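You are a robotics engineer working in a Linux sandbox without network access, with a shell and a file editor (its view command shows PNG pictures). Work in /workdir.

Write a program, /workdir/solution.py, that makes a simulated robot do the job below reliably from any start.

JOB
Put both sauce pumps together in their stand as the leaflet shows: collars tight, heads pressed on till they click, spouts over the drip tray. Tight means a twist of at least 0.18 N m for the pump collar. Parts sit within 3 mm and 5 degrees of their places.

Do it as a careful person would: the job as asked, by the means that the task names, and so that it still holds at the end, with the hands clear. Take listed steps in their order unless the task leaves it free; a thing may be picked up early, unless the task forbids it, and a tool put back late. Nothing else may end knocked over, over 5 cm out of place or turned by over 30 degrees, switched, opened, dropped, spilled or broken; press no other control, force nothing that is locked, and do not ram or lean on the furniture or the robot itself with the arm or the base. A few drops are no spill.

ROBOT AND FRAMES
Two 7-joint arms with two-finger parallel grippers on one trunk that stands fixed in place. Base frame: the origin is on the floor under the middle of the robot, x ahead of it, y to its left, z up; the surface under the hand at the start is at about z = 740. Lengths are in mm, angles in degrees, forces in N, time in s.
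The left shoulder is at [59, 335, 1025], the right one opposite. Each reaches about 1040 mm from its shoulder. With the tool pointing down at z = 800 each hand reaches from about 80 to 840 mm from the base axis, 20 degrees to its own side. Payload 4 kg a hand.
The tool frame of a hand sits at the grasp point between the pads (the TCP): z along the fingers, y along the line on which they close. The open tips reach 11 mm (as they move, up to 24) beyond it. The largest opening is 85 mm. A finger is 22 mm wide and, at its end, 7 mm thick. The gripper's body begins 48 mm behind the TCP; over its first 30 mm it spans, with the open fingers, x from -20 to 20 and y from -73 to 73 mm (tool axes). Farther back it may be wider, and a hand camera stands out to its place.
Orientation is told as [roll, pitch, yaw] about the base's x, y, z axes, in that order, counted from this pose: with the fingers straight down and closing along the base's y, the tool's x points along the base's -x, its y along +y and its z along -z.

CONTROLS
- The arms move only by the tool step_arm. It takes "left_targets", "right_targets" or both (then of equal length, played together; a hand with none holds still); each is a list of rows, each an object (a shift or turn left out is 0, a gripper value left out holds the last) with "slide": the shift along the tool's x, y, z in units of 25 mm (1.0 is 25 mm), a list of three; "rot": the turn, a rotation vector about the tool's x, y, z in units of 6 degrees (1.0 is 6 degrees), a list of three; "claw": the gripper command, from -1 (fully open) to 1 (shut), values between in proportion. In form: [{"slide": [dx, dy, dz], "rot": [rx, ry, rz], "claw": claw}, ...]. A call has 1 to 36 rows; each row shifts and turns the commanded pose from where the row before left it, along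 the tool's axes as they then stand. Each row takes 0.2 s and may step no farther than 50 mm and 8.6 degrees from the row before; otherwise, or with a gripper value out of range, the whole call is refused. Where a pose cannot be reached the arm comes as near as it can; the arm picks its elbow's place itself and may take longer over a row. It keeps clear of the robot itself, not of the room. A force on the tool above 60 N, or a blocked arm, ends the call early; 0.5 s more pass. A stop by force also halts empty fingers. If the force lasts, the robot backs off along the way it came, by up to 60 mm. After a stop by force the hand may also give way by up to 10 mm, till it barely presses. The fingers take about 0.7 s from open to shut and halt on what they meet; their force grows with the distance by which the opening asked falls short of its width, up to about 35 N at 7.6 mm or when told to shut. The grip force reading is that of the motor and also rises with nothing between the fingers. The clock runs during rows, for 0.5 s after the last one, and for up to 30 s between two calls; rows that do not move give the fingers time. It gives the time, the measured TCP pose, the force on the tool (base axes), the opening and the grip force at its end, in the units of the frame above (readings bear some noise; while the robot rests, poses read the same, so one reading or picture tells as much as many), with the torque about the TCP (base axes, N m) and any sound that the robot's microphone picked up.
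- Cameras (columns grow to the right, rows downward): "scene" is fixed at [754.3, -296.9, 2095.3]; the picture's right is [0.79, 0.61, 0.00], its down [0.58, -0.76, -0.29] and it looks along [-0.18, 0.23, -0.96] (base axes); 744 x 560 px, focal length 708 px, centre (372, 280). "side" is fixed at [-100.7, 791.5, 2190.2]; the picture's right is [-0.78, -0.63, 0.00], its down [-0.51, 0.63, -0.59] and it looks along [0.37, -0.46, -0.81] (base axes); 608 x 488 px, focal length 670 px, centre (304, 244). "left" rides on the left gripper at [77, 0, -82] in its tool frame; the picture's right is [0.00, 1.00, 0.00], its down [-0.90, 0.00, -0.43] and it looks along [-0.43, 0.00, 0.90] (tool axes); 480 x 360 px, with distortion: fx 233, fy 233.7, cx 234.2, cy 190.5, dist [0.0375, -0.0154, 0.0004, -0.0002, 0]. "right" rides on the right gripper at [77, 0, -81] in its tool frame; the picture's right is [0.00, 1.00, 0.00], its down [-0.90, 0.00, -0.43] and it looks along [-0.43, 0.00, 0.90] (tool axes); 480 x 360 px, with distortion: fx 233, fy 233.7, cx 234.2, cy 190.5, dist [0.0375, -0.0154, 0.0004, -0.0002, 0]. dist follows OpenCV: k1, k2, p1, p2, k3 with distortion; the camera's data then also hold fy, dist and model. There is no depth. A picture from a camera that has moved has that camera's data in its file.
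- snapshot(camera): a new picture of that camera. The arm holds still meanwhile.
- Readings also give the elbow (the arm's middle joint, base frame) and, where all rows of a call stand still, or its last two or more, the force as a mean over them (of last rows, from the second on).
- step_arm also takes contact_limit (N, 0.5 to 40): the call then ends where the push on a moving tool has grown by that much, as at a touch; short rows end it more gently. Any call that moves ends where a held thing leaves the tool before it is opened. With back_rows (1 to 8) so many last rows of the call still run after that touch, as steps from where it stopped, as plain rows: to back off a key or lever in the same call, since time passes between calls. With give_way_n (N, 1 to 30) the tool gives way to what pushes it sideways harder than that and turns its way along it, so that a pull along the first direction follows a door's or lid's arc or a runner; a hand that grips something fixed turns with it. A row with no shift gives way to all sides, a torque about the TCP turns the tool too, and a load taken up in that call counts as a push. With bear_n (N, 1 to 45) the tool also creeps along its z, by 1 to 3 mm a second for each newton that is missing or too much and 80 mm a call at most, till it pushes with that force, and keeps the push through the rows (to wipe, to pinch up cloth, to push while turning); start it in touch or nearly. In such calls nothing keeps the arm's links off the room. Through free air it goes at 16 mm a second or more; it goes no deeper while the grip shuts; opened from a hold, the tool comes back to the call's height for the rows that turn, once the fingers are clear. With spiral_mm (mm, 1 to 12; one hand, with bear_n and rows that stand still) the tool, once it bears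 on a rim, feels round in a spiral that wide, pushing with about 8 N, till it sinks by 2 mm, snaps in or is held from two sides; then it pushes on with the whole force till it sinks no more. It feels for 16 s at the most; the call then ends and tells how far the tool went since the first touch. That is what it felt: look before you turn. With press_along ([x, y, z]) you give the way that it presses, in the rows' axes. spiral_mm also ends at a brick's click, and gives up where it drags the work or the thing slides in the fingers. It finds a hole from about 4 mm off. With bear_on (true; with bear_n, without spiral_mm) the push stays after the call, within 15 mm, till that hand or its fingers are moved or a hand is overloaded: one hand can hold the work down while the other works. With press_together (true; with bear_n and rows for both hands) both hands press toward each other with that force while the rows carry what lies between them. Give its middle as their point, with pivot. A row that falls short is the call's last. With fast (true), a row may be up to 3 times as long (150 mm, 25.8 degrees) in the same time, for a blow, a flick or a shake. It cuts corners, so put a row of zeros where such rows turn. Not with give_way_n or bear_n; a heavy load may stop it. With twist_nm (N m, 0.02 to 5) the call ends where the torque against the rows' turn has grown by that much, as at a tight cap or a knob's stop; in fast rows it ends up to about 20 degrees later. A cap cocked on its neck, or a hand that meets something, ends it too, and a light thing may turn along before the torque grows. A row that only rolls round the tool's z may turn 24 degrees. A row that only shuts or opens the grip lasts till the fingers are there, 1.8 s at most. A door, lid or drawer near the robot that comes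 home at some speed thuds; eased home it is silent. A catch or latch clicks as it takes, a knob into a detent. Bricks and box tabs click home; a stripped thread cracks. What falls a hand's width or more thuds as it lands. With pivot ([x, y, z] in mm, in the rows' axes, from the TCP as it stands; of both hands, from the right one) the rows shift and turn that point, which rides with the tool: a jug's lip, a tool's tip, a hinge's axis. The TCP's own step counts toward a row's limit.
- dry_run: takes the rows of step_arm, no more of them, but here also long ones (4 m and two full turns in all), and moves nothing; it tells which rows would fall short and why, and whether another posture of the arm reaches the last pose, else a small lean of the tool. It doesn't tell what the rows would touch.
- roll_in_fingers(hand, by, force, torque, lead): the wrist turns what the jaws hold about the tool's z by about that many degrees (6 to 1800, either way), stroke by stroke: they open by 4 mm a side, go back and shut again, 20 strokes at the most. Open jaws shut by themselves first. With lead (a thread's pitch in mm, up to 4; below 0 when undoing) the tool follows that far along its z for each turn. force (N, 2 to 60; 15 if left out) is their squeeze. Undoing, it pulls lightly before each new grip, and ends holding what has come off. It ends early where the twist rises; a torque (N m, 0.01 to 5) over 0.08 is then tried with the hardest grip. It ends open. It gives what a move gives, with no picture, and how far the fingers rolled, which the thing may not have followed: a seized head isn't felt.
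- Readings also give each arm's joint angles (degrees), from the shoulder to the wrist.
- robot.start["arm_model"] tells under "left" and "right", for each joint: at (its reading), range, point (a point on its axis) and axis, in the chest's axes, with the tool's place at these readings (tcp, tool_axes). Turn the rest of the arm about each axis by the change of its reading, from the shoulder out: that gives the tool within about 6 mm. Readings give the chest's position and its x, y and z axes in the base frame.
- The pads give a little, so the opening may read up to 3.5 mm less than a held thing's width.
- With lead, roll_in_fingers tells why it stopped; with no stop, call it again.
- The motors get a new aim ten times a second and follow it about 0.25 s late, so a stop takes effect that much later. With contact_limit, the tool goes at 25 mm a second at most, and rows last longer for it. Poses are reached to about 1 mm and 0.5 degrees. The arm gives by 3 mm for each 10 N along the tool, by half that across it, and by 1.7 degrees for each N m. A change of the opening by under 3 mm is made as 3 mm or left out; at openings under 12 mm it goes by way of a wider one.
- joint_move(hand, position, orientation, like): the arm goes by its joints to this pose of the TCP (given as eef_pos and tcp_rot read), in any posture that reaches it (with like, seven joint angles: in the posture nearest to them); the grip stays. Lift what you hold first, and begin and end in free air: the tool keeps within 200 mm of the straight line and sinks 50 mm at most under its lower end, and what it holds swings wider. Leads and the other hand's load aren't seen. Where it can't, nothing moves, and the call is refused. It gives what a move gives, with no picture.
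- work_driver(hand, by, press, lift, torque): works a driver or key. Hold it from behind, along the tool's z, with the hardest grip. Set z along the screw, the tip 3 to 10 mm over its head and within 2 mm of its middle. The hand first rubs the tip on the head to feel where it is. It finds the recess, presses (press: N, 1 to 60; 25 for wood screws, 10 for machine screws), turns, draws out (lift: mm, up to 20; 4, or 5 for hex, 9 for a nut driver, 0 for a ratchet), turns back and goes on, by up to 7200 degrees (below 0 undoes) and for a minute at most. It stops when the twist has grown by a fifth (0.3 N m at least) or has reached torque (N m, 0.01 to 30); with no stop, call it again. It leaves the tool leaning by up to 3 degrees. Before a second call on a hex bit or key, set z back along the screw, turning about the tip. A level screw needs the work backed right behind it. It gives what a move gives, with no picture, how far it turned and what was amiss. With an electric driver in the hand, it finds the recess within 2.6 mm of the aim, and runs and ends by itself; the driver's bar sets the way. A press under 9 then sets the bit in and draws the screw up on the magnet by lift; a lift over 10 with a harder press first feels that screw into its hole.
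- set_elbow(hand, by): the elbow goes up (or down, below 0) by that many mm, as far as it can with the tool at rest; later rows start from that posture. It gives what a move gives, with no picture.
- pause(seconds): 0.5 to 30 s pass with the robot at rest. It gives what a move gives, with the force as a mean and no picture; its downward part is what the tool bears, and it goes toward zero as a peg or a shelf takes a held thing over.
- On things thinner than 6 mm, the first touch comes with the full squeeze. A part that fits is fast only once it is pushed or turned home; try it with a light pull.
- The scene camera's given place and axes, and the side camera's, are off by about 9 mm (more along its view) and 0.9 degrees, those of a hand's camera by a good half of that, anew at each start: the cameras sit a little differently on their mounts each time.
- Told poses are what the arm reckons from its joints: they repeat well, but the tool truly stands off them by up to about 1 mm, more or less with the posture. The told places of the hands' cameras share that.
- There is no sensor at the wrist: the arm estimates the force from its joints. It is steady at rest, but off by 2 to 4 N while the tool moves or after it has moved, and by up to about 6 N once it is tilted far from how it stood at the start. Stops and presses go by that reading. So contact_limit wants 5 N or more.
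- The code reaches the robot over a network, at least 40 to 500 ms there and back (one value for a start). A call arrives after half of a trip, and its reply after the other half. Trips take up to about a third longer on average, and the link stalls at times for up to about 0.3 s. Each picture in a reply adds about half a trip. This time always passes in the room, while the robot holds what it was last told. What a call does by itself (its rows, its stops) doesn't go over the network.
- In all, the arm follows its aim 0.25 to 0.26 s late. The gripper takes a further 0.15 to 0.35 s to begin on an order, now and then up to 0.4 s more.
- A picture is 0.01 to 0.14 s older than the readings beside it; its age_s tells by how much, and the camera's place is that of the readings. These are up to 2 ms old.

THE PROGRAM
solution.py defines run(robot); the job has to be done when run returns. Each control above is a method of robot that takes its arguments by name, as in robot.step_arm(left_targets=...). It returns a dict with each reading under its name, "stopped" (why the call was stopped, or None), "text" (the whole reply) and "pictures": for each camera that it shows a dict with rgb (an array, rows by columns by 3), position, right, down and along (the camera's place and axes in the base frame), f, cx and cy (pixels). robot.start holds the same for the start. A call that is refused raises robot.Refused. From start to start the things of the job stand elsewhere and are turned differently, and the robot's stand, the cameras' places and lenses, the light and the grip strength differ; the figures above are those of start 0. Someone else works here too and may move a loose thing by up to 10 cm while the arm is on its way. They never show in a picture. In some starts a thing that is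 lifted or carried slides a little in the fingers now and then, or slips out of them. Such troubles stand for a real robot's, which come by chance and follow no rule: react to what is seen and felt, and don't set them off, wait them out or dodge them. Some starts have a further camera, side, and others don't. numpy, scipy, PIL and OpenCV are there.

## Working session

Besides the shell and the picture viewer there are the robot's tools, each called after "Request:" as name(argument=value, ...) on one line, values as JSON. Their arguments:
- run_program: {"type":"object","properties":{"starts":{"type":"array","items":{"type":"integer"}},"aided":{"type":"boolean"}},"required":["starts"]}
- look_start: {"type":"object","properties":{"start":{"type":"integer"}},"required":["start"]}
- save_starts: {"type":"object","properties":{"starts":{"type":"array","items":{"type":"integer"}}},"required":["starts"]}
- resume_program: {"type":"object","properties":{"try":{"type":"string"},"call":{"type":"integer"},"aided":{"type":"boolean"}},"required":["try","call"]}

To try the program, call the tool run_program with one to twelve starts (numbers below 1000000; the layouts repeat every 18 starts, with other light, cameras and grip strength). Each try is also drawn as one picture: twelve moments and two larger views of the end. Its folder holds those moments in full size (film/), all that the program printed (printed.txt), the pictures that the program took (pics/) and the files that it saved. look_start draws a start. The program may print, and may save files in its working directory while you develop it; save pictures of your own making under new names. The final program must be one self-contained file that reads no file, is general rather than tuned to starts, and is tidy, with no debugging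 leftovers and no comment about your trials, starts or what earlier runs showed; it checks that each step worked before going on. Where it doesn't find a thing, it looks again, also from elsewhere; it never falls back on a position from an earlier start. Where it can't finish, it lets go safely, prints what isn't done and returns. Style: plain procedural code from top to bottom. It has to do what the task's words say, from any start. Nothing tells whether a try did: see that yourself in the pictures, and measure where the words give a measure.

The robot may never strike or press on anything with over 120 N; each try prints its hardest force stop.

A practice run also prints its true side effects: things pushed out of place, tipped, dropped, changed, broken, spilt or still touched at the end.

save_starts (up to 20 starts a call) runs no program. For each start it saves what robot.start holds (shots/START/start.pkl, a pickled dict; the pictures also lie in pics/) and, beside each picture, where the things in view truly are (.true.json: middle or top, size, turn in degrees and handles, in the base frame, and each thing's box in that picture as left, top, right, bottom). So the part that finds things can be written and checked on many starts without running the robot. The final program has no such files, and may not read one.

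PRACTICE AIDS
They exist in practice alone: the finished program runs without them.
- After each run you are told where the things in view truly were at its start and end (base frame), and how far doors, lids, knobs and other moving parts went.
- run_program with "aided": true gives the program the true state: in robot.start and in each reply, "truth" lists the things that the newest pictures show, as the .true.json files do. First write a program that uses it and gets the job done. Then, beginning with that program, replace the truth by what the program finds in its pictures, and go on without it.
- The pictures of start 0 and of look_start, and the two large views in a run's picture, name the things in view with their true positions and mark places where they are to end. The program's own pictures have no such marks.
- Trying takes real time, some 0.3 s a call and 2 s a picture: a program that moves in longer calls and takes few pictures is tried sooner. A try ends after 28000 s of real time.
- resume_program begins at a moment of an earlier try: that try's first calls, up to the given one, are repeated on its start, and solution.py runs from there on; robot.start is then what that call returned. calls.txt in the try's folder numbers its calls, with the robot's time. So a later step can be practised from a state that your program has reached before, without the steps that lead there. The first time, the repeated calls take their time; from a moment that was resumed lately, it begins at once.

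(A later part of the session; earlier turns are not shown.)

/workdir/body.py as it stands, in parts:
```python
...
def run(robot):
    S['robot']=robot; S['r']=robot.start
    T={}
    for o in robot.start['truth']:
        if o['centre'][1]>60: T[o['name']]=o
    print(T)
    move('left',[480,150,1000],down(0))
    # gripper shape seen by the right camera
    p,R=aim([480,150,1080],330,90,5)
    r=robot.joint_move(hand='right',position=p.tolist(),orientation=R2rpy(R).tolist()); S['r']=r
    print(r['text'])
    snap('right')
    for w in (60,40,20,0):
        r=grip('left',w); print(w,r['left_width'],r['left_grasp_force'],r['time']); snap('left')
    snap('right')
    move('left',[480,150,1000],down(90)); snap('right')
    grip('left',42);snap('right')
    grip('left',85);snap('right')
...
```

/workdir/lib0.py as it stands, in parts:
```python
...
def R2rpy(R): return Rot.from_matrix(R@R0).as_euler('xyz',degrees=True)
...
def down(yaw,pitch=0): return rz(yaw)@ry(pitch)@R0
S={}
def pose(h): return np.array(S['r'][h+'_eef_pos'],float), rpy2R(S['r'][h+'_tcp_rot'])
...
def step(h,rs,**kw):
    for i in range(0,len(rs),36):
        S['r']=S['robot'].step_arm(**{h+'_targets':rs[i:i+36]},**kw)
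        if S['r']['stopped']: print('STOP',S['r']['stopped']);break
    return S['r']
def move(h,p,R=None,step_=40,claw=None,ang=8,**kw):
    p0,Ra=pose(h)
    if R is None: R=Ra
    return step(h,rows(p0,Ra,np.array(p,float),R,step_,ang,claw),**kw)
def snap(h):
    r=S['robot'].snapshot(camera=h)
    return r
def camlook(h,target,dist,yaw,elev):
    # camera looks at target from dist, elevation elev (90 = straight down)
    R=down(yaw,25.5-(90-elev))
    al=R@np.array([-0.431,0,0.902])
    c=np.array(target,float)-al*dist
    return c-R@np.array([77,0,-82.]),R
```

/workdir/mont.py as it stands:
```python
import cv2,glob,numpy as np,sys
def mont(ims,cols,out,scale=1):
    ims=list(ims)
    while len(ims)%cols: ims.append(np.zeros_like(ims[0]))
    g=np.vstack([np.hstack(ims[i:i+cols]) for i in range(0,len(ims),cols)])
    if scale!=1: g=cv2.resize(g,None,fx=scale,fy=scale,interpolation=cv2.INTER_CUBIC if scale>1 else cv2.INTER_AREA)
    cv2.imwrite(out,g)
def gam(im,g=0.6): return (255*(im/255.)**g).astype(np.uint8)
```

View /workdir/v/a.png

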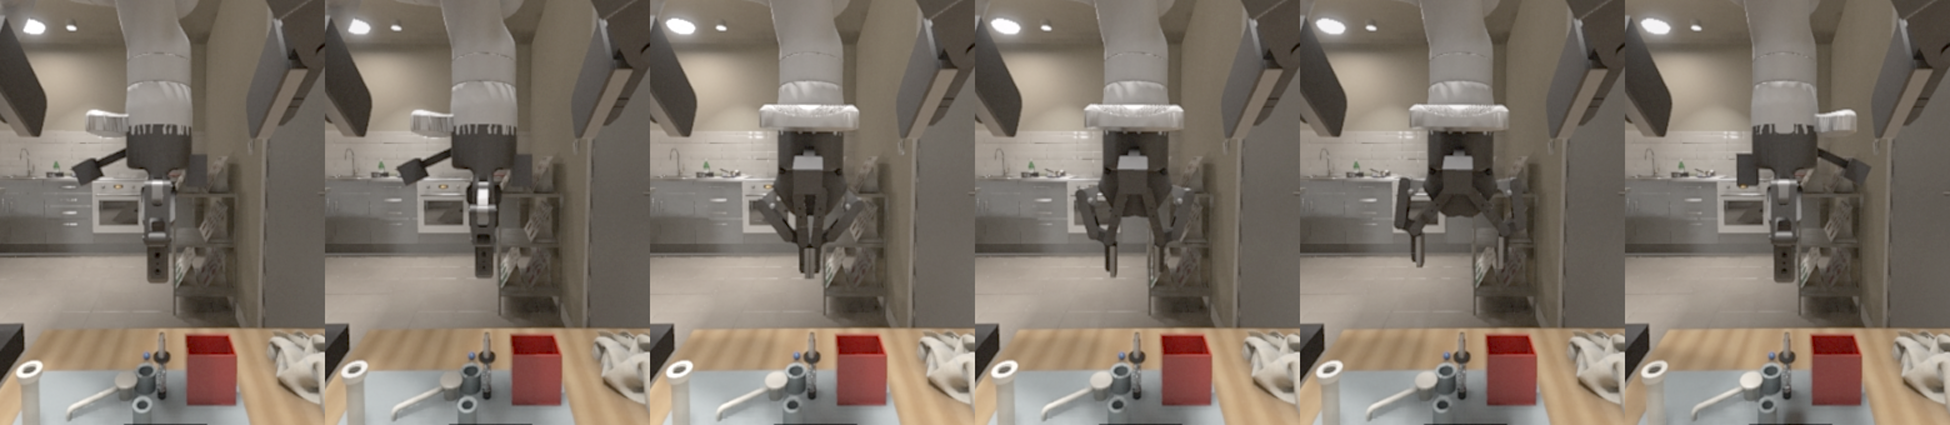

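View /workdir/v/b.png

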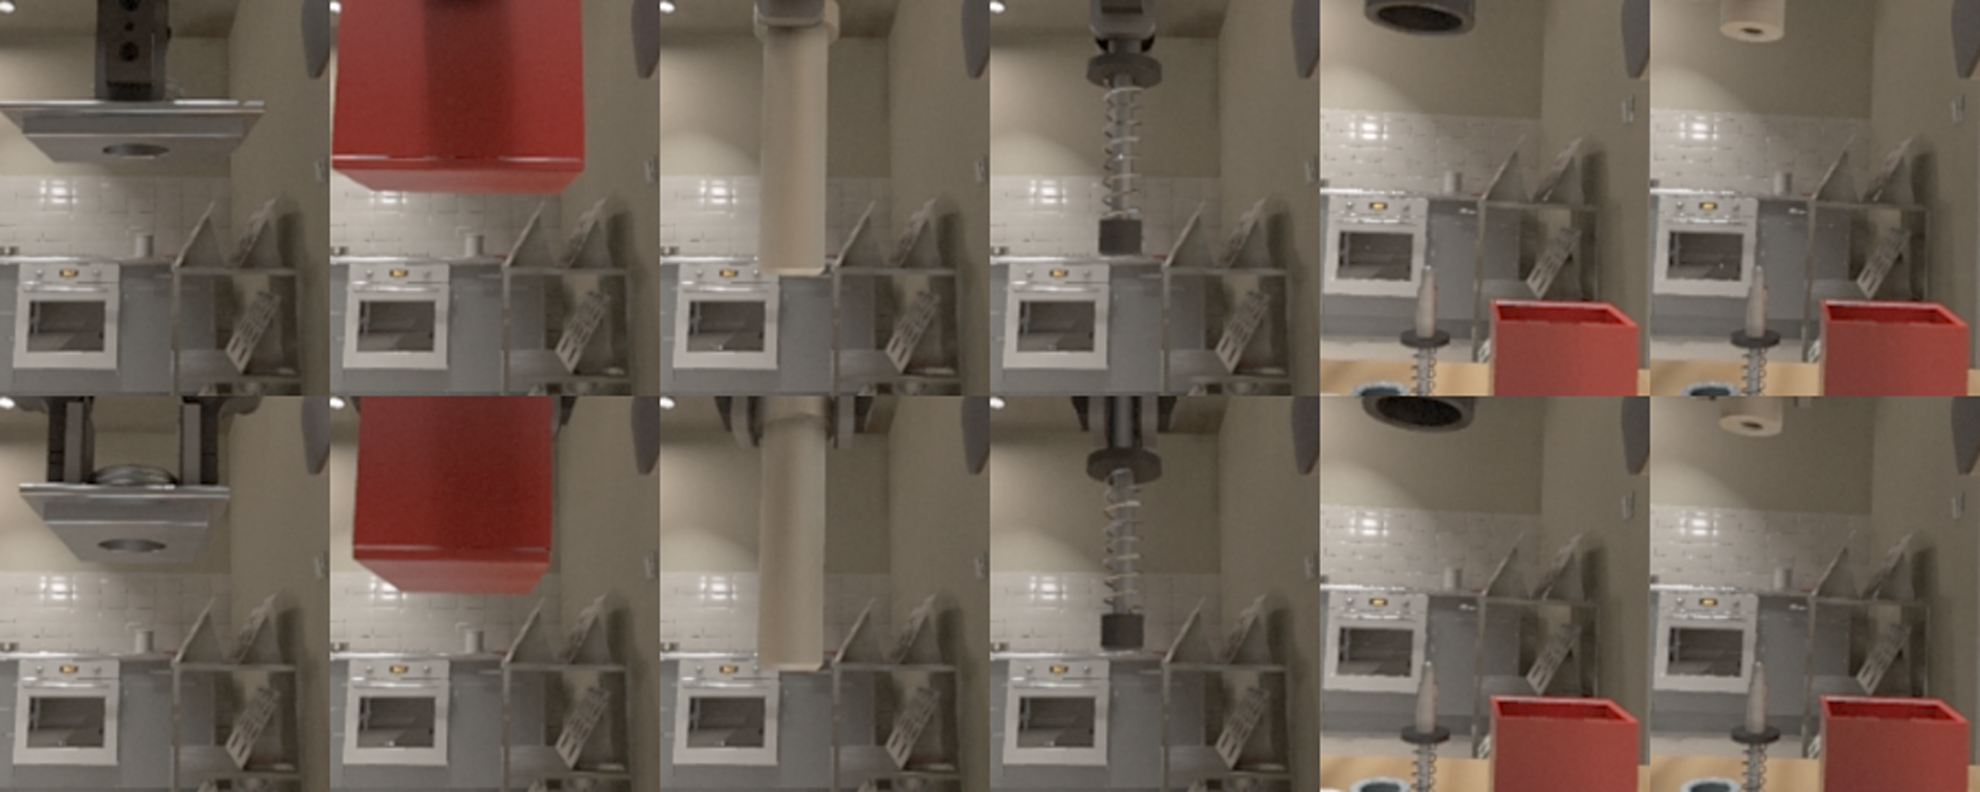

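View /workdir/v/c.png

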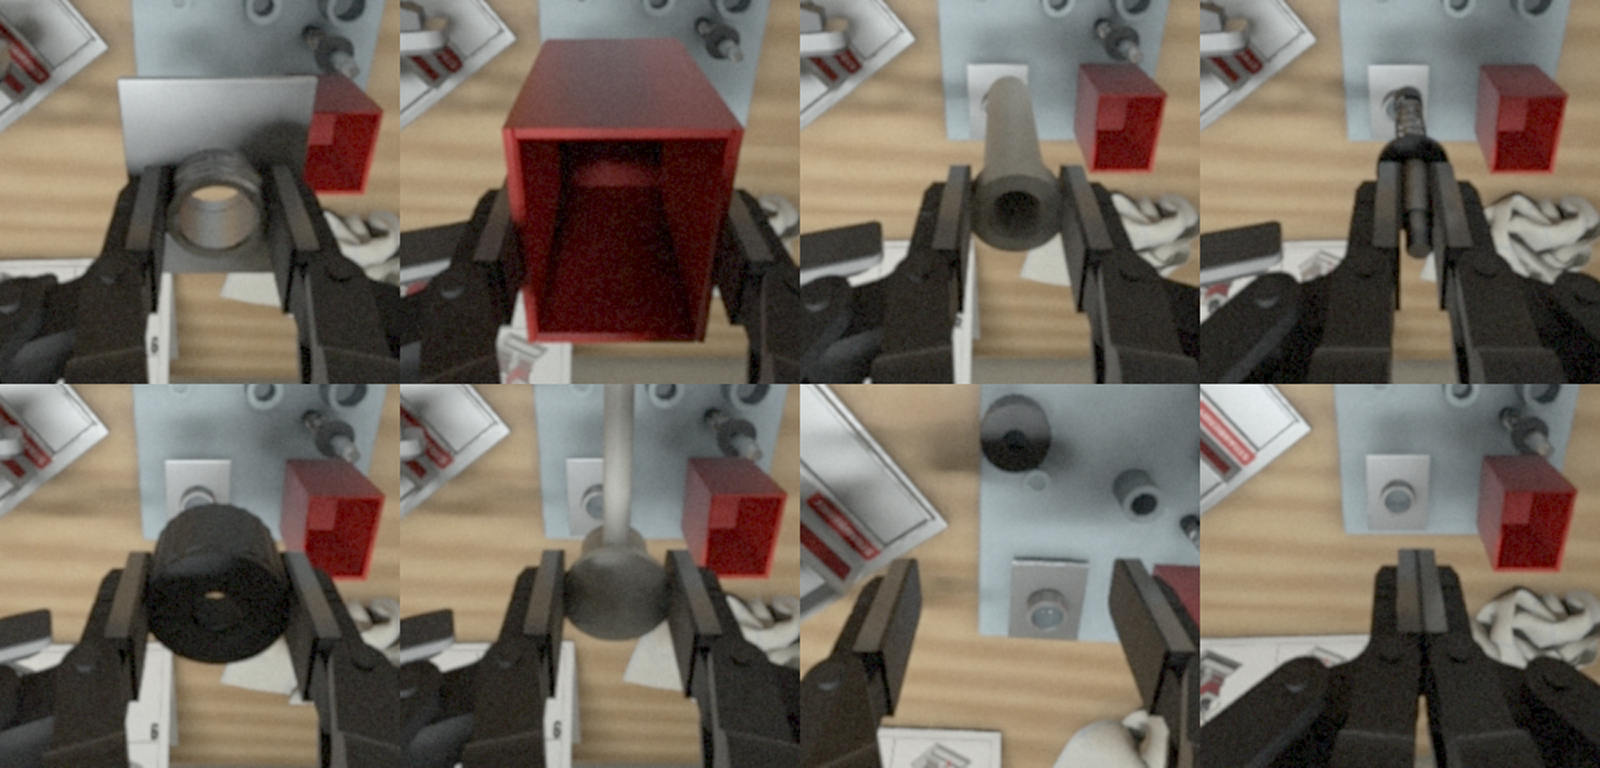

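```bash
cd /workdir
cat > vis.py <<'EOF'
import numpy as np, cv2, json
from scipy.spatial.transform import Rotation as Rot
def frame(R=np.eye(3), p=(0,0,0)):
    T=np.eye(4); T[:3,:3]=R; T[:3,3]=p; return T
def turn(axis,deg): return Rot.from_rotvec(np.radians(deg)*np.asarray(axis,float)).as_matrix()
X,Y,Z=np.eye(3)
def apply(T,P): return P@T[:3,:3].T+T[:3,3]
inv=np.linalg.inv
def box(sx,sy,z0,z1,x=0,y=0,hole=None):
    return dict(kind='box',lo=np.array([x-sx/2,y-sy/2,z0]),hi=np.array([x+sx/2,y+sy/2,z1]),hole=hole)
def rod(r,a,b,hole=None):
    a=np.array([0,0,a] if np.isscalar(a) else a,float); b=np.array([0,0,b] if np.isscalar(b) else b,float)
    w=(b-a)/np.linalg.norm(b-a); u=np.cross(w,X if abs(w[0])<.9 else Y); u/=np.linalg.norm(u)
    return dict(kind='rod',r=r,a=a,b=b,axes=np.stack([u,np.cross(w,u),w],1),length=np.linalg.norm(b-a),hole=hole)
def span(s,P,D,shrink):
    with np.errstate(divide='ignore',invalid='ignore'):
        if s['kind']=='box':
            a,b=(s['lo']+shrink-P)/D,(s['hi']-shrink-P)/D
            return np.minimum(a,b).max(1),np.maximum(a,b).min(1)
        p,d=(P-s['a'])@s['axes'],D@s['axes']
        a,b=(shrink-p[:,2])/d[:,2],(s['length']-shrink-p[:,2])/d[:,2]
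        A=(d[:,:2]**2).sum(1)+1e-12; B=(p[:,:2]*d[:,:2]).sum(1); C=(p[:,:2]**2).sum(1)-(s['r']-shrink)**2
        q=np.sqrt(np.maximum(B*B-A*C,0))
        return np.maximum(np.minimum(a,b),(-B-q)/A),np.minimum(np.maximum(a,b),(-B+q)/A)
def hidden(solids,P,eye,shrink=0.08):
    D=eye-P; out=np.zeros(len(P),bool)
    for s in solids:
        t0,t1=span(s,P,D,shrink); t0=np.maximum(t0,0); t1=np.minimum(t1,1)
        length=t1-t0
        if s['hole']:
            h0,h1=span(s['hole'],P,D,-shrink)
            length=length-np.maximum(0,np.minimum(t1,h1)-np.maximum(t0,h0))
        out|=length>1e-4
    return out
CNT={}
def count(key,n):
    return CNT.setdefault(key,max(2,int(n))) if key is not None else max(2,int(n))
def line(a,b,step,key=None):
    L=np.linalg.norm(b-a); n=count(key,L/step)
    t=(np.arange(n)+.5)/n
    return a+t[:,None]*(b-a),np.tile((b-a)/L,(n,1))
def outline(solids,eye,step,name=None):
    out=[]
    al=[q for s in solids for q in (s,s['hole']) if q]
    for si,s in enumerate(al):
        K=lambda *k:(name,si)+k if name else None
        if s['kind']=='box':
            for ax in range(3):
                if s['hi'][ax]-s['lo'][ax]<4: continue
                for i in (0,1):
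                    for j in (0,1):
                        a=s['lo'].copy()
                        a[(ax+1)%3]=(s['lo'],s['hi'])[i][(ax+1)%3]; a[(ax+2)%3]=(s['lo'],s['hi'])[j][(ax+2)%3]
                        b=a.copy(); b[ax]=s['hi'][ax]
                        out.append(line(a,b,step,K(ax,i,j)))
        else:
            u,v,w=s['axes'].T
            n=count(K('c'),2*np.pi*s['r']/step); t=np.arange(n)*2*np.pi/n
            c,sn=np.cos(t)[:,None],np.sin(t)[:,None]
            for e in (s['a'],s['b']): out.append((e+s['r']*(c*u+sn*v),-sn*u+c*v))
            if any(s is q for q in solids):
                e=(eye-s['a'])@s['axes']; d=np.hypot(e[0],e[1])
                for sg in (1,-1):
                    t=np.arctan2(e[1],e[0])+sg*np.arccos(min(1,s['r']/d)); o=s['r']*(np.cos(t)*u+np.sin(t)*v)
                    out.append(line(s['a']+o,s['b']+o,step,K(sg)))
    return np.vstack([o[0] for o in out]),np.vstack([o[1] for o in out])
def load(path):
    j=json.load(open(path+'.json')); j['rgb']=cv2.imread(path+'.png')[:,:,::-1].copy(); return make_view(j)
def make_view(j):
    K=np.array([[j['f'],0,j['cx']],[0,j.get('fy',j['f']),j['cy']],[0,0,1.]])
    rgb=j['rgb']
    if 'dist' in j:
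        m=cv2.initUndistortRectifyMap(K,np.array(j['dist'],float),None,K,rgb.shape[1::-1],cv2.CV_32FC1)
        rgb=cv2.remap(rgb,*m,cv2.INTER_CUBIC,borderMode=cv2.BORDER_REPLICATE)
    R=Rot.from_matrix(np.array([j['right'],j['down'],j['along']]).T).as_matrix()
    L=np.log(cv2.GaussianBlur(rgb.astype(np.float32),(0,0),0.6)+30)
    F=L@np.array([[.33,.8,.4],[.34,-.8,.4],[.33,0,-.8]],np.float32)
    gx,gy=cv2.Scharr(F,-1,1,0,scale=1/32),cv2.Scharr(F,-1,0,1,scale=1/32)
    J=np.dstack([(gx*gx).sum(2),(gx*gy).sum(2),(gy*gy).sum(2)])
    return dict(rgb=rgb,K=K,told=frame(R,j['position']),T=frame(R,j['position']),J=J)
def proj(K,C): return C[...,:2]/np.maximum(C[...,2:],1)*[K[0,0],K[1,1]]+K[:2,2]
def search(view,uv,n,reach):
    s=np.arange(-reach,reach+.1,.5,dtype=np.float32)
    q=(uv[:,None]+s[None,:,None]*n[:,None]).astype(np.float32)
    J=cv2.remap(view['J'],q,None,cv2.INTER_CUBIC)
    en=J[...,0]*n[:,:1]**2+2*J[...,1]*n[:,:1]*n[:,1:]+J[...,2]*n[:,1:]**2
    g=np.sqrt(np.maximum(en,1e-9)); et=J[...,0]+J[...,2]-en
    a,b,c=g[:,:-2],g[:,1:-1],g[:,2:]
    peak=(b>a)&(b>=c)
    pos=s[1:-1]+np.where(peak,.25*(a-c)/np.minimum(a-2*b+c,-1e-9),0)
    e=np.maximum(en-4*et,0)[:,1:-1]
    return pos,peak*e/(e+0.02**2)
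def twist(d): return frame(Rot.from_rotvec(d[3:]).as_matrix(),d[:3])
def draw(view,models,scale=3,crop=None,g=0.6):
    im=cv2.resize((255*(view['rgb'][:,:,::-1]/255.)**g).astype(np.uint8),None,fx=scale,fy=scale,interpolation=cv2.INTER_CUBIC)
    allp=[]
    for solids,T in models:
        M=inv(view['T'])@T; eye=inv(M)[:3,3]
        P,_=outline(solids,eye,1.5); P=P[~hidden(solids,P,eye)]
        uv=(proj(view['K'],apply(M,P))+.5)*scale-.5; allp.append(uv)
        for u,v in uv:
            if abs(u)<1e4 and abs(v)<1e4: cv2.circle(im,(int(u*8),int(v*8)),6,(0,255,0),-1,cv2.LINE_AA,3)
    if crop:
        a=np.vstack(allp); c=(a.min(0)+a.max(0))/2
        return cv2.getRectSubPix(im,(crop,crop),(float(c[0]),float(c[1])))
    return im
EOF
cat > geo.py <<'EOF'
from vis import *
from scipy.optimize import least_squares
from mont import *
D=dict(s_w=184,s_d=166,s_t=8,p_x=48,p_y=41,p_w=64,p_d=84,p_h=45,p_iw=57,p_id=77,t_y=-55,t_w=160,t_d=51,t_h=12,t_iw=153,t_id=44,l_y=-16,l_w=64,l_d=17,
 j_w=54,j_d=74,j_h=78,j_iw=49,j_id=69,j_f=3,
 d_pw=47,d_pd=67,d_z0=6,d_z1=8.5,d_w=58,d_d=78,d_r=16,d_ri=12,d_h=24,
 b_r=11,b_R=14.8,b_z=85,b_h=93,b_ri=8,
 u_r=7,u_z=12,u_rs=6,u_R=13.5,u_z0=63,u_z1=68,u_r2=5.5,u_z2=90,u_r3=4,u_h=102,
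 c_r=21,c_h=27,c_ri=6.5,
 h_r=11,h_z=22,h_R=17,h_h=27,h_sr=4.5,h_sz=15,h_sy=80,h_sz2=14,h_ey=86,h_ez=4,
 y_w=150,y_d=41,y_h=19,y_iw=144,y_id=35)
def models(d):
    g=type('o',(),d)
    M={}
    M['stand']=[box(g.s_w,g.s_d,0,g.s_t)]+[box(g.p_w,g.p_d,g.s_t,g.p_h,s*g.p_x,g.p_y,box(g.p_iw,g.p_id,g.s_t,g.p_h,s*g.p_x,g.p_y)) for s in (1,-1)]+[box(g.t_w,g.t_d,g.s_t,g.t_h,0,g.t_y,box(g.t_iw,g.t_id,g.s_t,g.t_h,0,g.t_y))]+[box(g.l_w,g.l_d,g.s_t-1,g.s_t+.2,s*g.p_x,g.l_y) for s in (1,-1)]
    M['jar']=[box(g.j_w,g.j_d,0,g.j_h,hole=box(g.j_iw,g.j_id,g.j_f,g.j_h))]
    M['lid']=[box(g.d_pw,g.d_pd,0,g.d_z0),box(g.d_w,g.d_d,g.d_z0,g.d_z1),rod(g.d_r,g.d_z1,g.d_h,rod(g.d_ri,0,g.d_h))]
    M['barrel']=[rod(g.b_r,0,g.b_z),rod(g.b_R,g.b_z,g.b_h,rod(g.b_ri,0,g.b_h))]
    M['plunger']=[rod(g.u_r,0,g.u_z),rod(g.u_rs,g.u_z,g.u_z0),rod(g.u_R,g.u_z0,g.u_z1),rod(g.u_r2,g.u_z1,g.u_z2),rod(g.u_r3,g.u_z2,g.u_h)]
    M['collar']=[rod(g.c_r,0,g.c_h,rod(g.c_ri,0,g.c_h))]
    M['head']=[rod(g.h_r,0,g.h_z),rod(g.h_R,g.h_z,g.h_h),rod(g.h_sr,[0,-g.h_r,g.h_sz],[0,-g.h_sy,g.h_sz2]),rod(g.h_sr,[0,-g.h_sy,g.h_sz2],[0,-g.h_ey,g.h_ez])]
    M['tray']=[box(g.y_w,g.y_d,0,g.y_h,hole=box(g.y_iw,g.y_id,g.y_h-1,g.y_h))]
    return M
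def P(x,y,z,yaw): return frame(turn(Z,yaw),[x,y,z])
def adjust(obs,views,poses,cams,d,free,sigmas,dof):
    # obs: (view key, pose key, model); cams: cam key -> 6 vector; dof: pose key -> indices
    for sg in sigmas:
        M=models(d); rec=[]
        for vk,pk,m in obs:
            v=views[vk]; v['T']=v['told']@twist(cams[v['cam']])
            A=inv(v['T'])@poses[pk]; eye=inv(A)[:3,3]
            Pt,Tn=outline(M[m],eye,2,m); C=apply(A,Pt); uv=proj(v['K'],C)
            t=proj(v['K'],C+.1*Tn@A[:3,:3].T)-uv; t/=np.linalg.norm(t,axis=1)[:,None]+1e-9; n=t[:,::-1]*[1,-1]
            ok=~hidden(M[m],Pt,eye)&(uv>4).all(1)&(uv<[475,355]).all(1)
            if 'occ' in v: ok&=~v['occ'](uv)
            idx=np.flatnonzero(ok)
            pos,w=search(v,uv[idx],n[idx],int(3*sg+2))
            w=w*np.exp(-.5*(pos/sg)**2); W=w.sum(1)
            off=(w*pos).sum(1)/(W+1e-9); wt=W/(W+.15)
            rec.append((vk,pk,m,idx,n[idx],uv[idx]+off[:,None]*n[idx],np.sqrt(wt)))
        pks=list(dof); cks=[c for c in cams if c in free]; dk=[k for k in free if k in d]
        def unpack(x):
            i=0;ps=dict(poses);cs=dict(cams);dd=dict(d)
            for k in pks:
                e=np.zeros(6); e[dof[k]]=x[i:i+len(dof[k])]; e[3:]/=50; i+=len(dof[k]); ps[k]=poses[k]@twist(e)
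            for k in cks: cs[k]=cams[k]+x[i:i+6]*[1,1,1,.01,.01,.01]; i+=6
            for k in dk: dd[k]=d[k]+x[i]; i+=1
            return ps,cs,dd
        def res(x):
            ps,cs,dd=unpack(x); M=models(dd); out=[]
            for vk,pk,m,idx,n,q,w in rec:
                v=views[vk]; A=inv(v['told']@twist(cs[v['cam']]))@ps[pk]
                Pt,_=outline(M[m],inv(A)[:3,3],2,m)
                out.append(w*((proj(v['K'],apply(A,Pt[idx]))-q)*n).sum(1))
            return np.concatenate(out+[x*.3])
        N=sum(len(dof[k]) for k in pks)+6*len(cks)+len(dk)
        r0=res(np.zeros(N)); Jm=np.stack([(res(np.eye(N)[i]*1e-3)-r0)/1e-3 for i in range(N)],1)
        x=np.linalg.lstsq(Jm,-r0,rcond=None)[0]
        ps,cs,dd=unpack(x); poses.update(ps); cams.update(cs); d.update(dd)
    for v in views.values(): v['T']=v['told']@twist(cams[v['cam']])
    print('rms',np.sqrt((r0**2).mean()).round(3),'w',np.mean(np.concatenate([r[-1]**2 for r in rec])).round(2))
def fingers(uv): return (uv[:,1]>222)&(abs(uv[:,0]-234)>72)|(uv[:,1]>345)
EOF
cat > g1.py <<'EOF'
from geo import *
views={}
for n in '006 011 013 016 021 023 028 030 035 038 043 048 050 055'.split():
    views[n]=load('runs/004_start7/pics/'+n+'_left'); views[n]['cam']='L7'; views[n]['occ']=fingers
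poses={'stand':P(462,-23,740,-93)}; cams={'L7':np.zeros(6)}
obs=[(n,'stand','stand') for n in '006 011 013 016'.split()]
d=dict(D)
adjust(obs,views,poses,cams,d,['L7'],[6,6,5,5,4,4,3,3,2,2],{})
print(cams)
M=models(d)
mont([draw(views[n],[(M['stand'],poses['stand'])],2.4,760,.9) for n in ['006','016']],2,'v/a.png')
EOF
python3 g1.py
```

```text
rms 0.899 w 0.82
{'L7': array([ 7.35602105e+00,  5.33225513e+00, -7.40786134e+00,  1.24720743e-03,
       -1.53120051e-02,  1.07791767e-02])}
```

View /workdir/v/a.png

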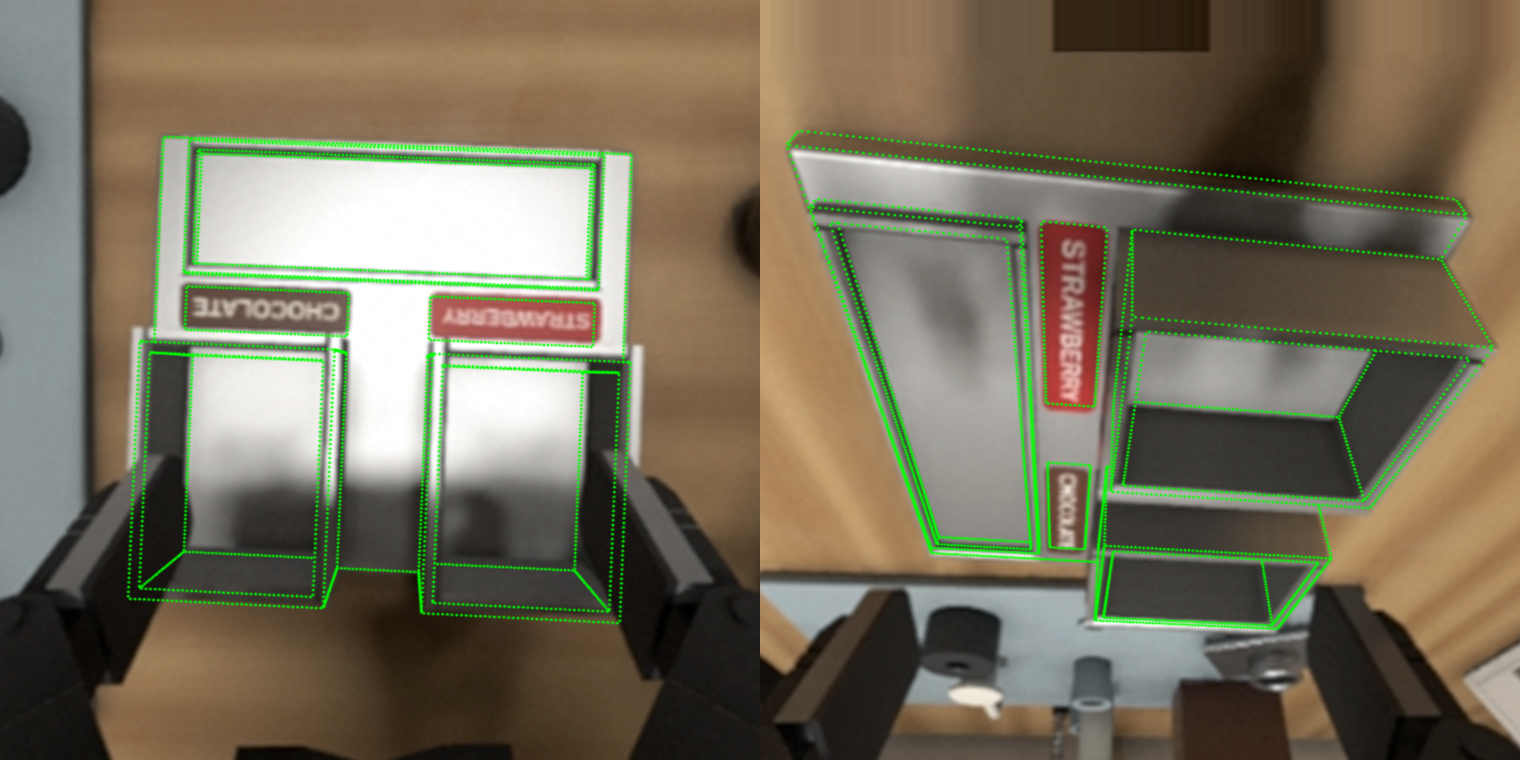

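```bash
cd /workdir && cat > body.py <<'EOF'
def claw(w): return 1-2*w/85.
def grip(h,w):
    return step(h,[{'claw':claw(w)}])
def run(robot):
    S['robot']=robot; S['r']=robot.start
    def view(h,tgt,dist,yaw,elev):
        p,R=camlook(h,tgt,dist,yaw,elev)
        p0,Ra=pose(h)
        if np.linalg.norm(p[:2]-p0[:2])>80:
            move(h,[p0[0],p0[1],max(p0[2],930)])
            move(h,[p[0],p[1],max(p[2],930)],R)
        r=move(h,p,R)
        print(h,p.round(),r[h+'_eef_pos'],r[h+'_tcp_rot'],r[h+'_joint angles'])
        snap(h)
    move('right',[450,-450,1050],down(0))
    for w in (85,70,55,40,25,10,0,85):
        grip('left',w); snap('left')
    for yaw in (0,45,90,135,180,225,270):
        for d,e in ((230,88),(210,50)):
            view('left',[472,-53,760],d,yaw,e)
    for yaw in (180,90,0):
        view('left',[555,145,765],150,yaw,55)
    for yaw in (0,70,140):
        view('left',[417,113,765],150,yaw,55)
    move('left',[417,113,950],down(140))
    move('left',[480,150,1000],down(0))
    p,R=camlook('x',[480,150,1040],200,90,0)
    S['r']=robot.joint_move(hand='right',position=p.tolist(),orientation=R2rpy(R).tolist())
    snap('right')
    move('left',[480,150,1000],down(90))
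    for w in (85,60,40,20,0):
        grip('left',w); snap('right')
EOF
cat lib0.py body.py > solution.py
```

```text
(no output)
```

Request:
run_program(starts=[8])

```text
start 8: the program ran to its end; ended at 94 s after 78 calls; force stops 0; side effects: none; picture: runs/006_start8/film.png
truly, at the start (base frame, mm): pump stand middle [472.0, -53.0, 762.0], turned -143.0 degrees; strawberry jar middle [555.0, 250.0, 789.0], turned -90.0 degrees; jar lid middle [555.0, 145.0, 762.0], turned -90.0 degrees; pump barrel middle [311.0, 178.0, 796.0], turned -7.0 degrees; valve ball middle [451.0, 338.0, 747.0], turned -82.0 degrees; pump plunger middle [481.0, 240.0, 801.0], turned -156.0 degrees; chocolate jar middle [592.0, -343.0, 789.0], turned 37.0 degrees; jar lid middle [555.0, -245.0, 762.0], turned -90.0 degrees; pump barrel middle [461.0, -416.0, 786.0], turned -24.0 degrees; valve ball middle [401.0, -291.0, 757.0], turned 179.0 degrees; pump plunger middle [421.0, -361.0, 801.0], turned 72.0 degrees; drip tray middle [301.0, -348.0, 759.0], turned 26.0 degrees; pump collar middle [417.0, 113.0, 763.0], turned 141.0 degrees; pump head middle [394.0, 227.0, 763.0], turned -61.0 degrees; pump collar middle [380.0, -230.0, 763.0], turned -90.0 degrees; pump head middle [577.0, -441.0, 753.0], turned 118.0 degrees
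truly, at the end (base frame, mm): pump stand middle [472.0, -53.0, 762.0], turned -143.0 degrees; strawberry jar middle [555.0, 250.0, 789.0], turned -90.0 degrees; jar lid middle [555.0, 145.0, 762.0], turned -90.0 degrees; pump barrel middle [311.0, 178.0, 796.0], turned -7.0 degrees; valve ball middle [451.0, 338.0, 747.0], turned -82.0 degrees; pump plunger middle [481.0, 240.0, 801.0], turned -156.0 degrees; chocolate jar middle [592.0, -343.0, 789.0], turned 37.0 degrees; jar lid middle [555.0, -245.0, 762.0], turned -90.0 degrees; pump barrel middle [461.0, -416.0, 786.0], turned -24.0 degrees; valve ball middle [401.0, -291.0, 757.0], turned 179.0 degrees; pump plunger middle [421.0, -361.0, 801.0], turned 72.0 degrees; drip tray middle [301.0, -348.0, 759.0], turned 26.0 degrees; pump collar middle [417.0, 113.0, 763.0], turned 141.0 degrees; pump head middle [394.0, 227.0, 763.0], turned -61.0 degrees; pump collar middle [380.0, -230.0, 763.0], turned -90.0 degrees; pump head middle [577.0, -441.0, 753.0], turned 118.0 degrees
left [502. -53. 884.] [501.5, -53.8, 883.4] [0.1, 23.6, 0.0] [28.2, 64.3, -22.4, 36.2, 4.8, 99.7, 138.4]
left [432. -53. 861.] [432.5, -52.8, 860.9] [0.0, -14.3, 0.2] [43.7, 36.8, -13.2, 94.6, 28.3, 44.3, 106.5]
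left [493. -32. 884.] [493.3, -32.8, 884.4] [-0.1, 23.4, 44.7] [16.8, 49.5, -22.7, 69.2, -6.2, 68.9, 105.0]
left [444. -81. 861.] [444.1, -80.8, 860.3] [0.0, -14.3, 45.0] [52.7, 45.5, -3.4, 75.1, 18.6, 63.2, 70.9]
left [472. -23. 884.] [471.0, -23.1, 884.9] [-0.3, 23.2, 90.3] [19.3, 34.8, -15.3, 97.1, -17.9, 37.8, 71.7]
left [472. -93. 861.] [473.1, -92.8, 860.2] [-0.1, -14.4, 89.9] [52.4, 56.1, 5.2, 52.3, 5.2, 82.6, 39.9]
left [451. -32. 884.] [450.2, -31.8, 883.7] [0.4, 23.4, 135.1] [46.8, 27.5, 7.0, 109.6, -14.8, 20.4, 16.6]
left [500. -81. 861.] [500.3, -81.7, 860.4] [-0.1, -14.5, 134.9] [45.4, 62.0, 7.1, 39.3, -5.2, 93.3, 4.2]
left [442. -53. 884.] [442.4, -52.8, 883.8] [-0.2, 23.4, -179.8] [76.9, 35.5, 32.1, 99.7, 0.9, 34.5, -53.1]
left [512. -53. 861.] [511.1, -54.0, 861.2] [0.3, -14.4, 179.6] [38.4, 56.8, 6.8, 50.7, -13.9, 84.9, -31.0]
left [451. -74. 884.] [451.3, -74.4, 883.1] [0.1, 23.7, -134.7] [75.4, 48.8, 33.9, 73.6, -1.4, 65.5, -95.6]
left [500. -25. 861.] [500.7, -23.7, 860.7] [-0.1, -14.5, -135.2] [38.1, 46.7, 13.6, 73.2, -25.7, 67.6, -61.7]
left [472. -83. 884.] [472.4, -83.7, 884.2] [-0.1, 23.7, -89.8] [62.9, 63.4, 36.6, 40.3, -14.5, 98.4, -130.1]
left [472. -13. 861.] [471.7, -12.5, 860.6] [0.0, -14.7, -90.3] [47.5, 37.6, 23.6, 94.5, -36.9, 48.9, -94.6]
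left [552. 145. 820.] [552.8, 145.0, 819.2] [0.2, -9.4, 180.0] [23.8, 48.5, 9.7, 76.6, -11.2, 64.8, -11.1]
left [555. 148. 820.] [555.0, 148.3, 820.1] [-0.4, -9.8, 90.1] [21.1, 45.8, -7.4, 82.8, 17.0, 56.9, 53.5]
left [558. 145. 820.] [558.1, 144.3, 820.2] [-0.3, -9.4, 0.0] [2.3, 43.9, -32.2, 95.9, 39.2, 42.6, 126.1]
left [420. 113. 820.] [419.8, 114.0, 820.0] [0.2, -9.0, -0.3] [13.2, 33.8, -30.1, 116.6, 42.6, 33.4, 106.3]
left [418. 116. 820.] [418.8, 115.0, 819.8] [-0.2, -9.7, 70.3] [28.9, 35.2, -12.7, 107.3, 24.1, 44.0, 51.9]
left [414. 115. 820.] [414.1, 116.4, 819.1] [0.0, -9.5, 139.9] [33.0, 37.3, 1.7, 101.1, 0.5, 51.0, 8.1]
```

```bash
cd /workdir; ls runs/006*/pics | grep png | tr '\n' ' '
```

```text
000_left.png 000_right.png 000_scene.png 000_side.png 003_left.png 005_left.png 008_left.png 010_left.png 012_left.png 014_left.png 017_left.png 019_left.png 024_left.png 026_left.png 029_left.png 031_left.png 033_left.png 036_left.png 038_left.png 040_left.png 043_left.png 045_left.png 048_left.png 050_left.png 052_left.png 055_left.png 060_left.png 062_left.png 065_left.png 069_left.png 072_left.png 074_left.png 080_right.png 083_right.png 086_right.png 088_right.png 090_right.png 092_right.png 
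```

```bash
cd /workdir && cat > g1.py <<'EOF'
from geo import *
import pickle
views={}
N8='024 026 029 031 033 036 038 040 043 045 048 050 052 055'.split()
for n in N8+'060 062 065 069 072 074'.split():
    views['a'+n]=load('runs/006_start8/pics/'+n+'_left'); views['a'+n]['cam']='L8'; views['a'+n]['occ']=fingers
N7='006 011 013 016'.split()
for n in N7+'021 023 028 030 035 038 043 048 050 055'.split():
    views[n]=load('runs/004_start7/pics/'+n+'_left'); views[n]['cam']='L7'; views[n]['occ']=fingers
poses={'s7':P(462,-23,740,-93),'s8':P(472,-53,740,-143)}; cams={'L7':np.zeros(6),'L8':np.zeros(6)}
obs=[('a'+n,'s8','stand') for n in N8]
d=dict(D); d.update(s_t=3,t_h=7)
adjust(obs,views,poses,cams,d,['L8'],[6,6,5,5,4,4,3,3],{})
print(cams)
fr='s_t p_x p_y p_w p_d p_iw p_id t_y t_w t_d t_h t_iw t_id l_y l_w l_d'.split()
adjust(obs,views,poses,cams,d,['L8']+fr,[3,2,2,2,1.5,1.5,1,1,1,.7,.7],{'s8':[0,1,5]})
print(cams,poses['s8'][:3,3],{k:round(d[k],2) for k in fr})
obs7=[(n,'s7','stand') for n in N7]
adjust(obs7,views,poses,cams,d,['L7'],[6,6,5,5,4,4,3,3,2,2,1,1],{})
print(cams)
pickle.dump((d,cams,poses),open('g1.pkl','wb'))
M=models(d)
mont([draw(views[n],[(M['stand'],poses['s8'])],2.6,660,.9) for n in ['a024','a031','a045']],3,'v/a.png')
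EOF
python3 g1.py
```

```text
rms 1.368 w 0.85
{'L7': array([0., 0., 0., 0., 0., 0.]), 'L8': array([-5.30479103e+00, -2.05786353e+00,  4.20880561e+00, -7.08192052e-03,
        2.55801411e-03, -4.27841059e-03])}Traceback (most recent call last):
  File "/workdir/g1.py", line 16, in <module>
    adjust(obs,views,poses,cams,d,['L8']+fr,[3,2,2,2,1.5,1.5,1,1,1,.7,.7],{'s8':[0,1,5]})
    ~~~~~~^^^^^^^^^^^^^^^^^^^^^^^^^^^^^^^^^^^^^^^^^^^^^^^^^^^^^^^^^^^^^^^^^^^^^^^^^^^^^^^
  File "/workdir/geo.py", line 57, in adjust
    r0=res(np.zeros(N)); Jm=np.stack([(res(np.eye(N)[i]*1e-3)-r0)/1e-3 for i in range(N)],1)
                                       ~~~^^^^^^^^^^^^^^^^^^^
  File "/workdir/geo.py", line 54, in res
    out.append(w*((proj(v['K'],apply(A,Pt[idx]))-q)*n).sum(1))
                                       ~~^^^^^
IndexError: index 3288 is out of bounds for axis 0 with size 3288
```

View /workdir/v/a.png

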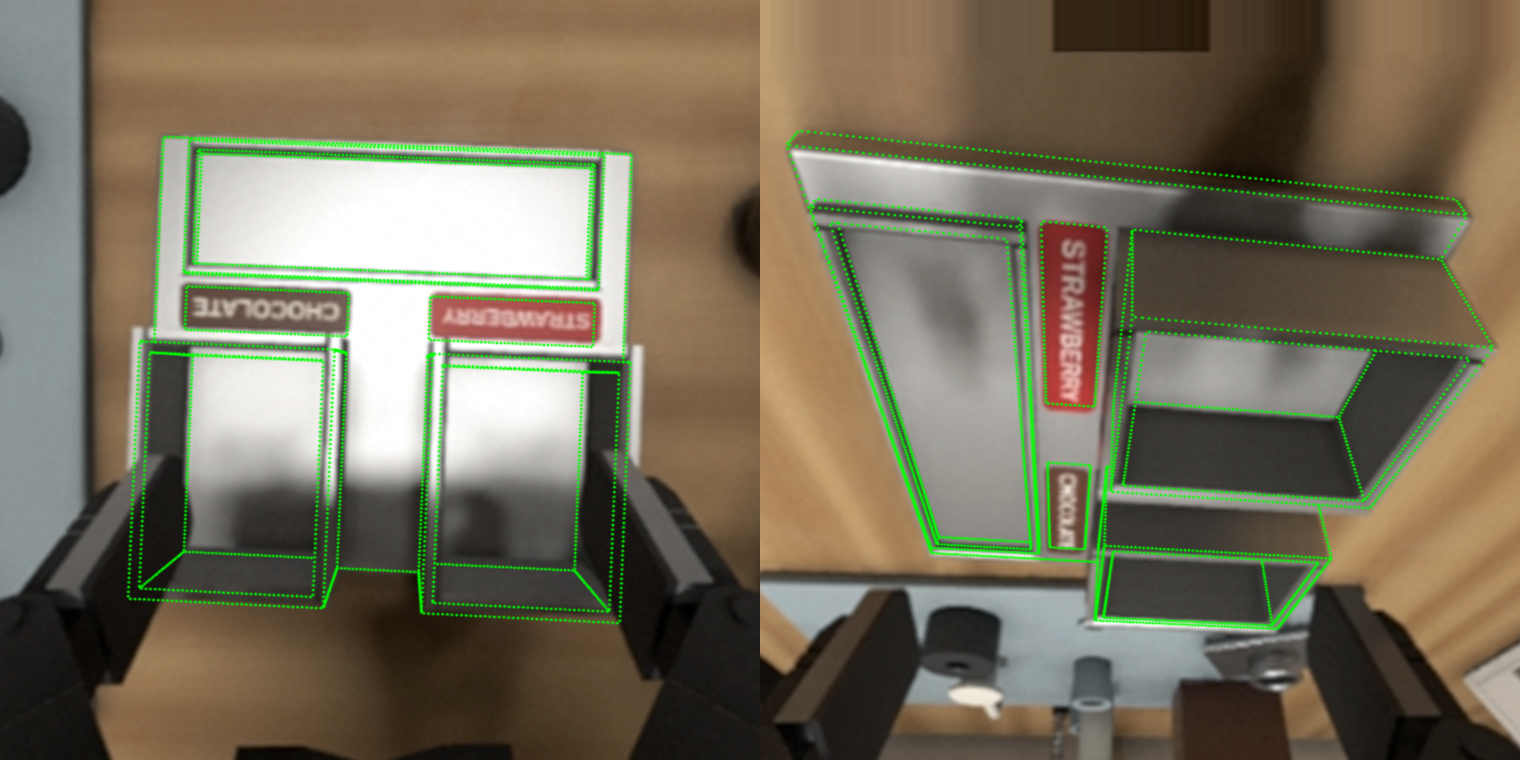

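```bash
cd /workdir && sed -i "s/if s\['hi'\]\[ax\]-s\['lo'\]\[ax\]<4: continue/if CNT.setdefault((name,si,ax,'skip'),s['hi'][ax]-s['lo'][ax]<5.5) if name else s['hi'][ax]-s['lo'][ax]<5.5: continue/" vis.py && python3 g1.py
```

```text
rms 1.368 w 0.85
{'L7': array([0., 0., 0., 0., 0., 0.]), 'L8': array([-5.30459197e+00, -2.05279918e+00,  4.20675603e+00, -7.05055429e-03,
        2.56085400e-03, -4.22549484e-03])}
rms 0.481 w 0.69
{'L7': array([0., 0., 0., 0., 0., 0.]), 'L8': array([-5.88938648e+00, -3.36777195e+00,  2.87125291e+00, -1.51828210e-02,
        5.15023523e-03, -4.38750717e-04])} [472.23571746 -54.37770934 740.        ] {'s_t': np.float64(7.71), 'p_x': np.float64(48.67), 'p_y': np.float64(37.73), 'p_w': np.float64(67.02), 'p_d': np.float64(87.35), 'p_iw': np.float64(59.53), 'p_id': np.float64(79.52), 't_y': np.float64(-55.5), 't_w': np.float64(159.14), 't_d': np.float64(47.08), 't_h': np.float64(9.37), 't_iw': np.float64(159.08), 't_id': np.float64(46.91), 'l_y': np.float64(-17.16), 'l_w': np.float64(65.35), 'l_d': np.float64(16.58)}
rms 0.583 w 0.75
{'L7': array([ 4.37809510e+00,  2.29866741e+00, -6.88471561e+00, -7.40798506e-03,
       -4.49224285e-03,  1.27544073e-02]), 'L8': array([-5.88938648e+00, -3.36777195e+00,  2.87125291e+00, -1.51828210e-02,
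        5.15023523e-03, -4.38750717e-04])}
```

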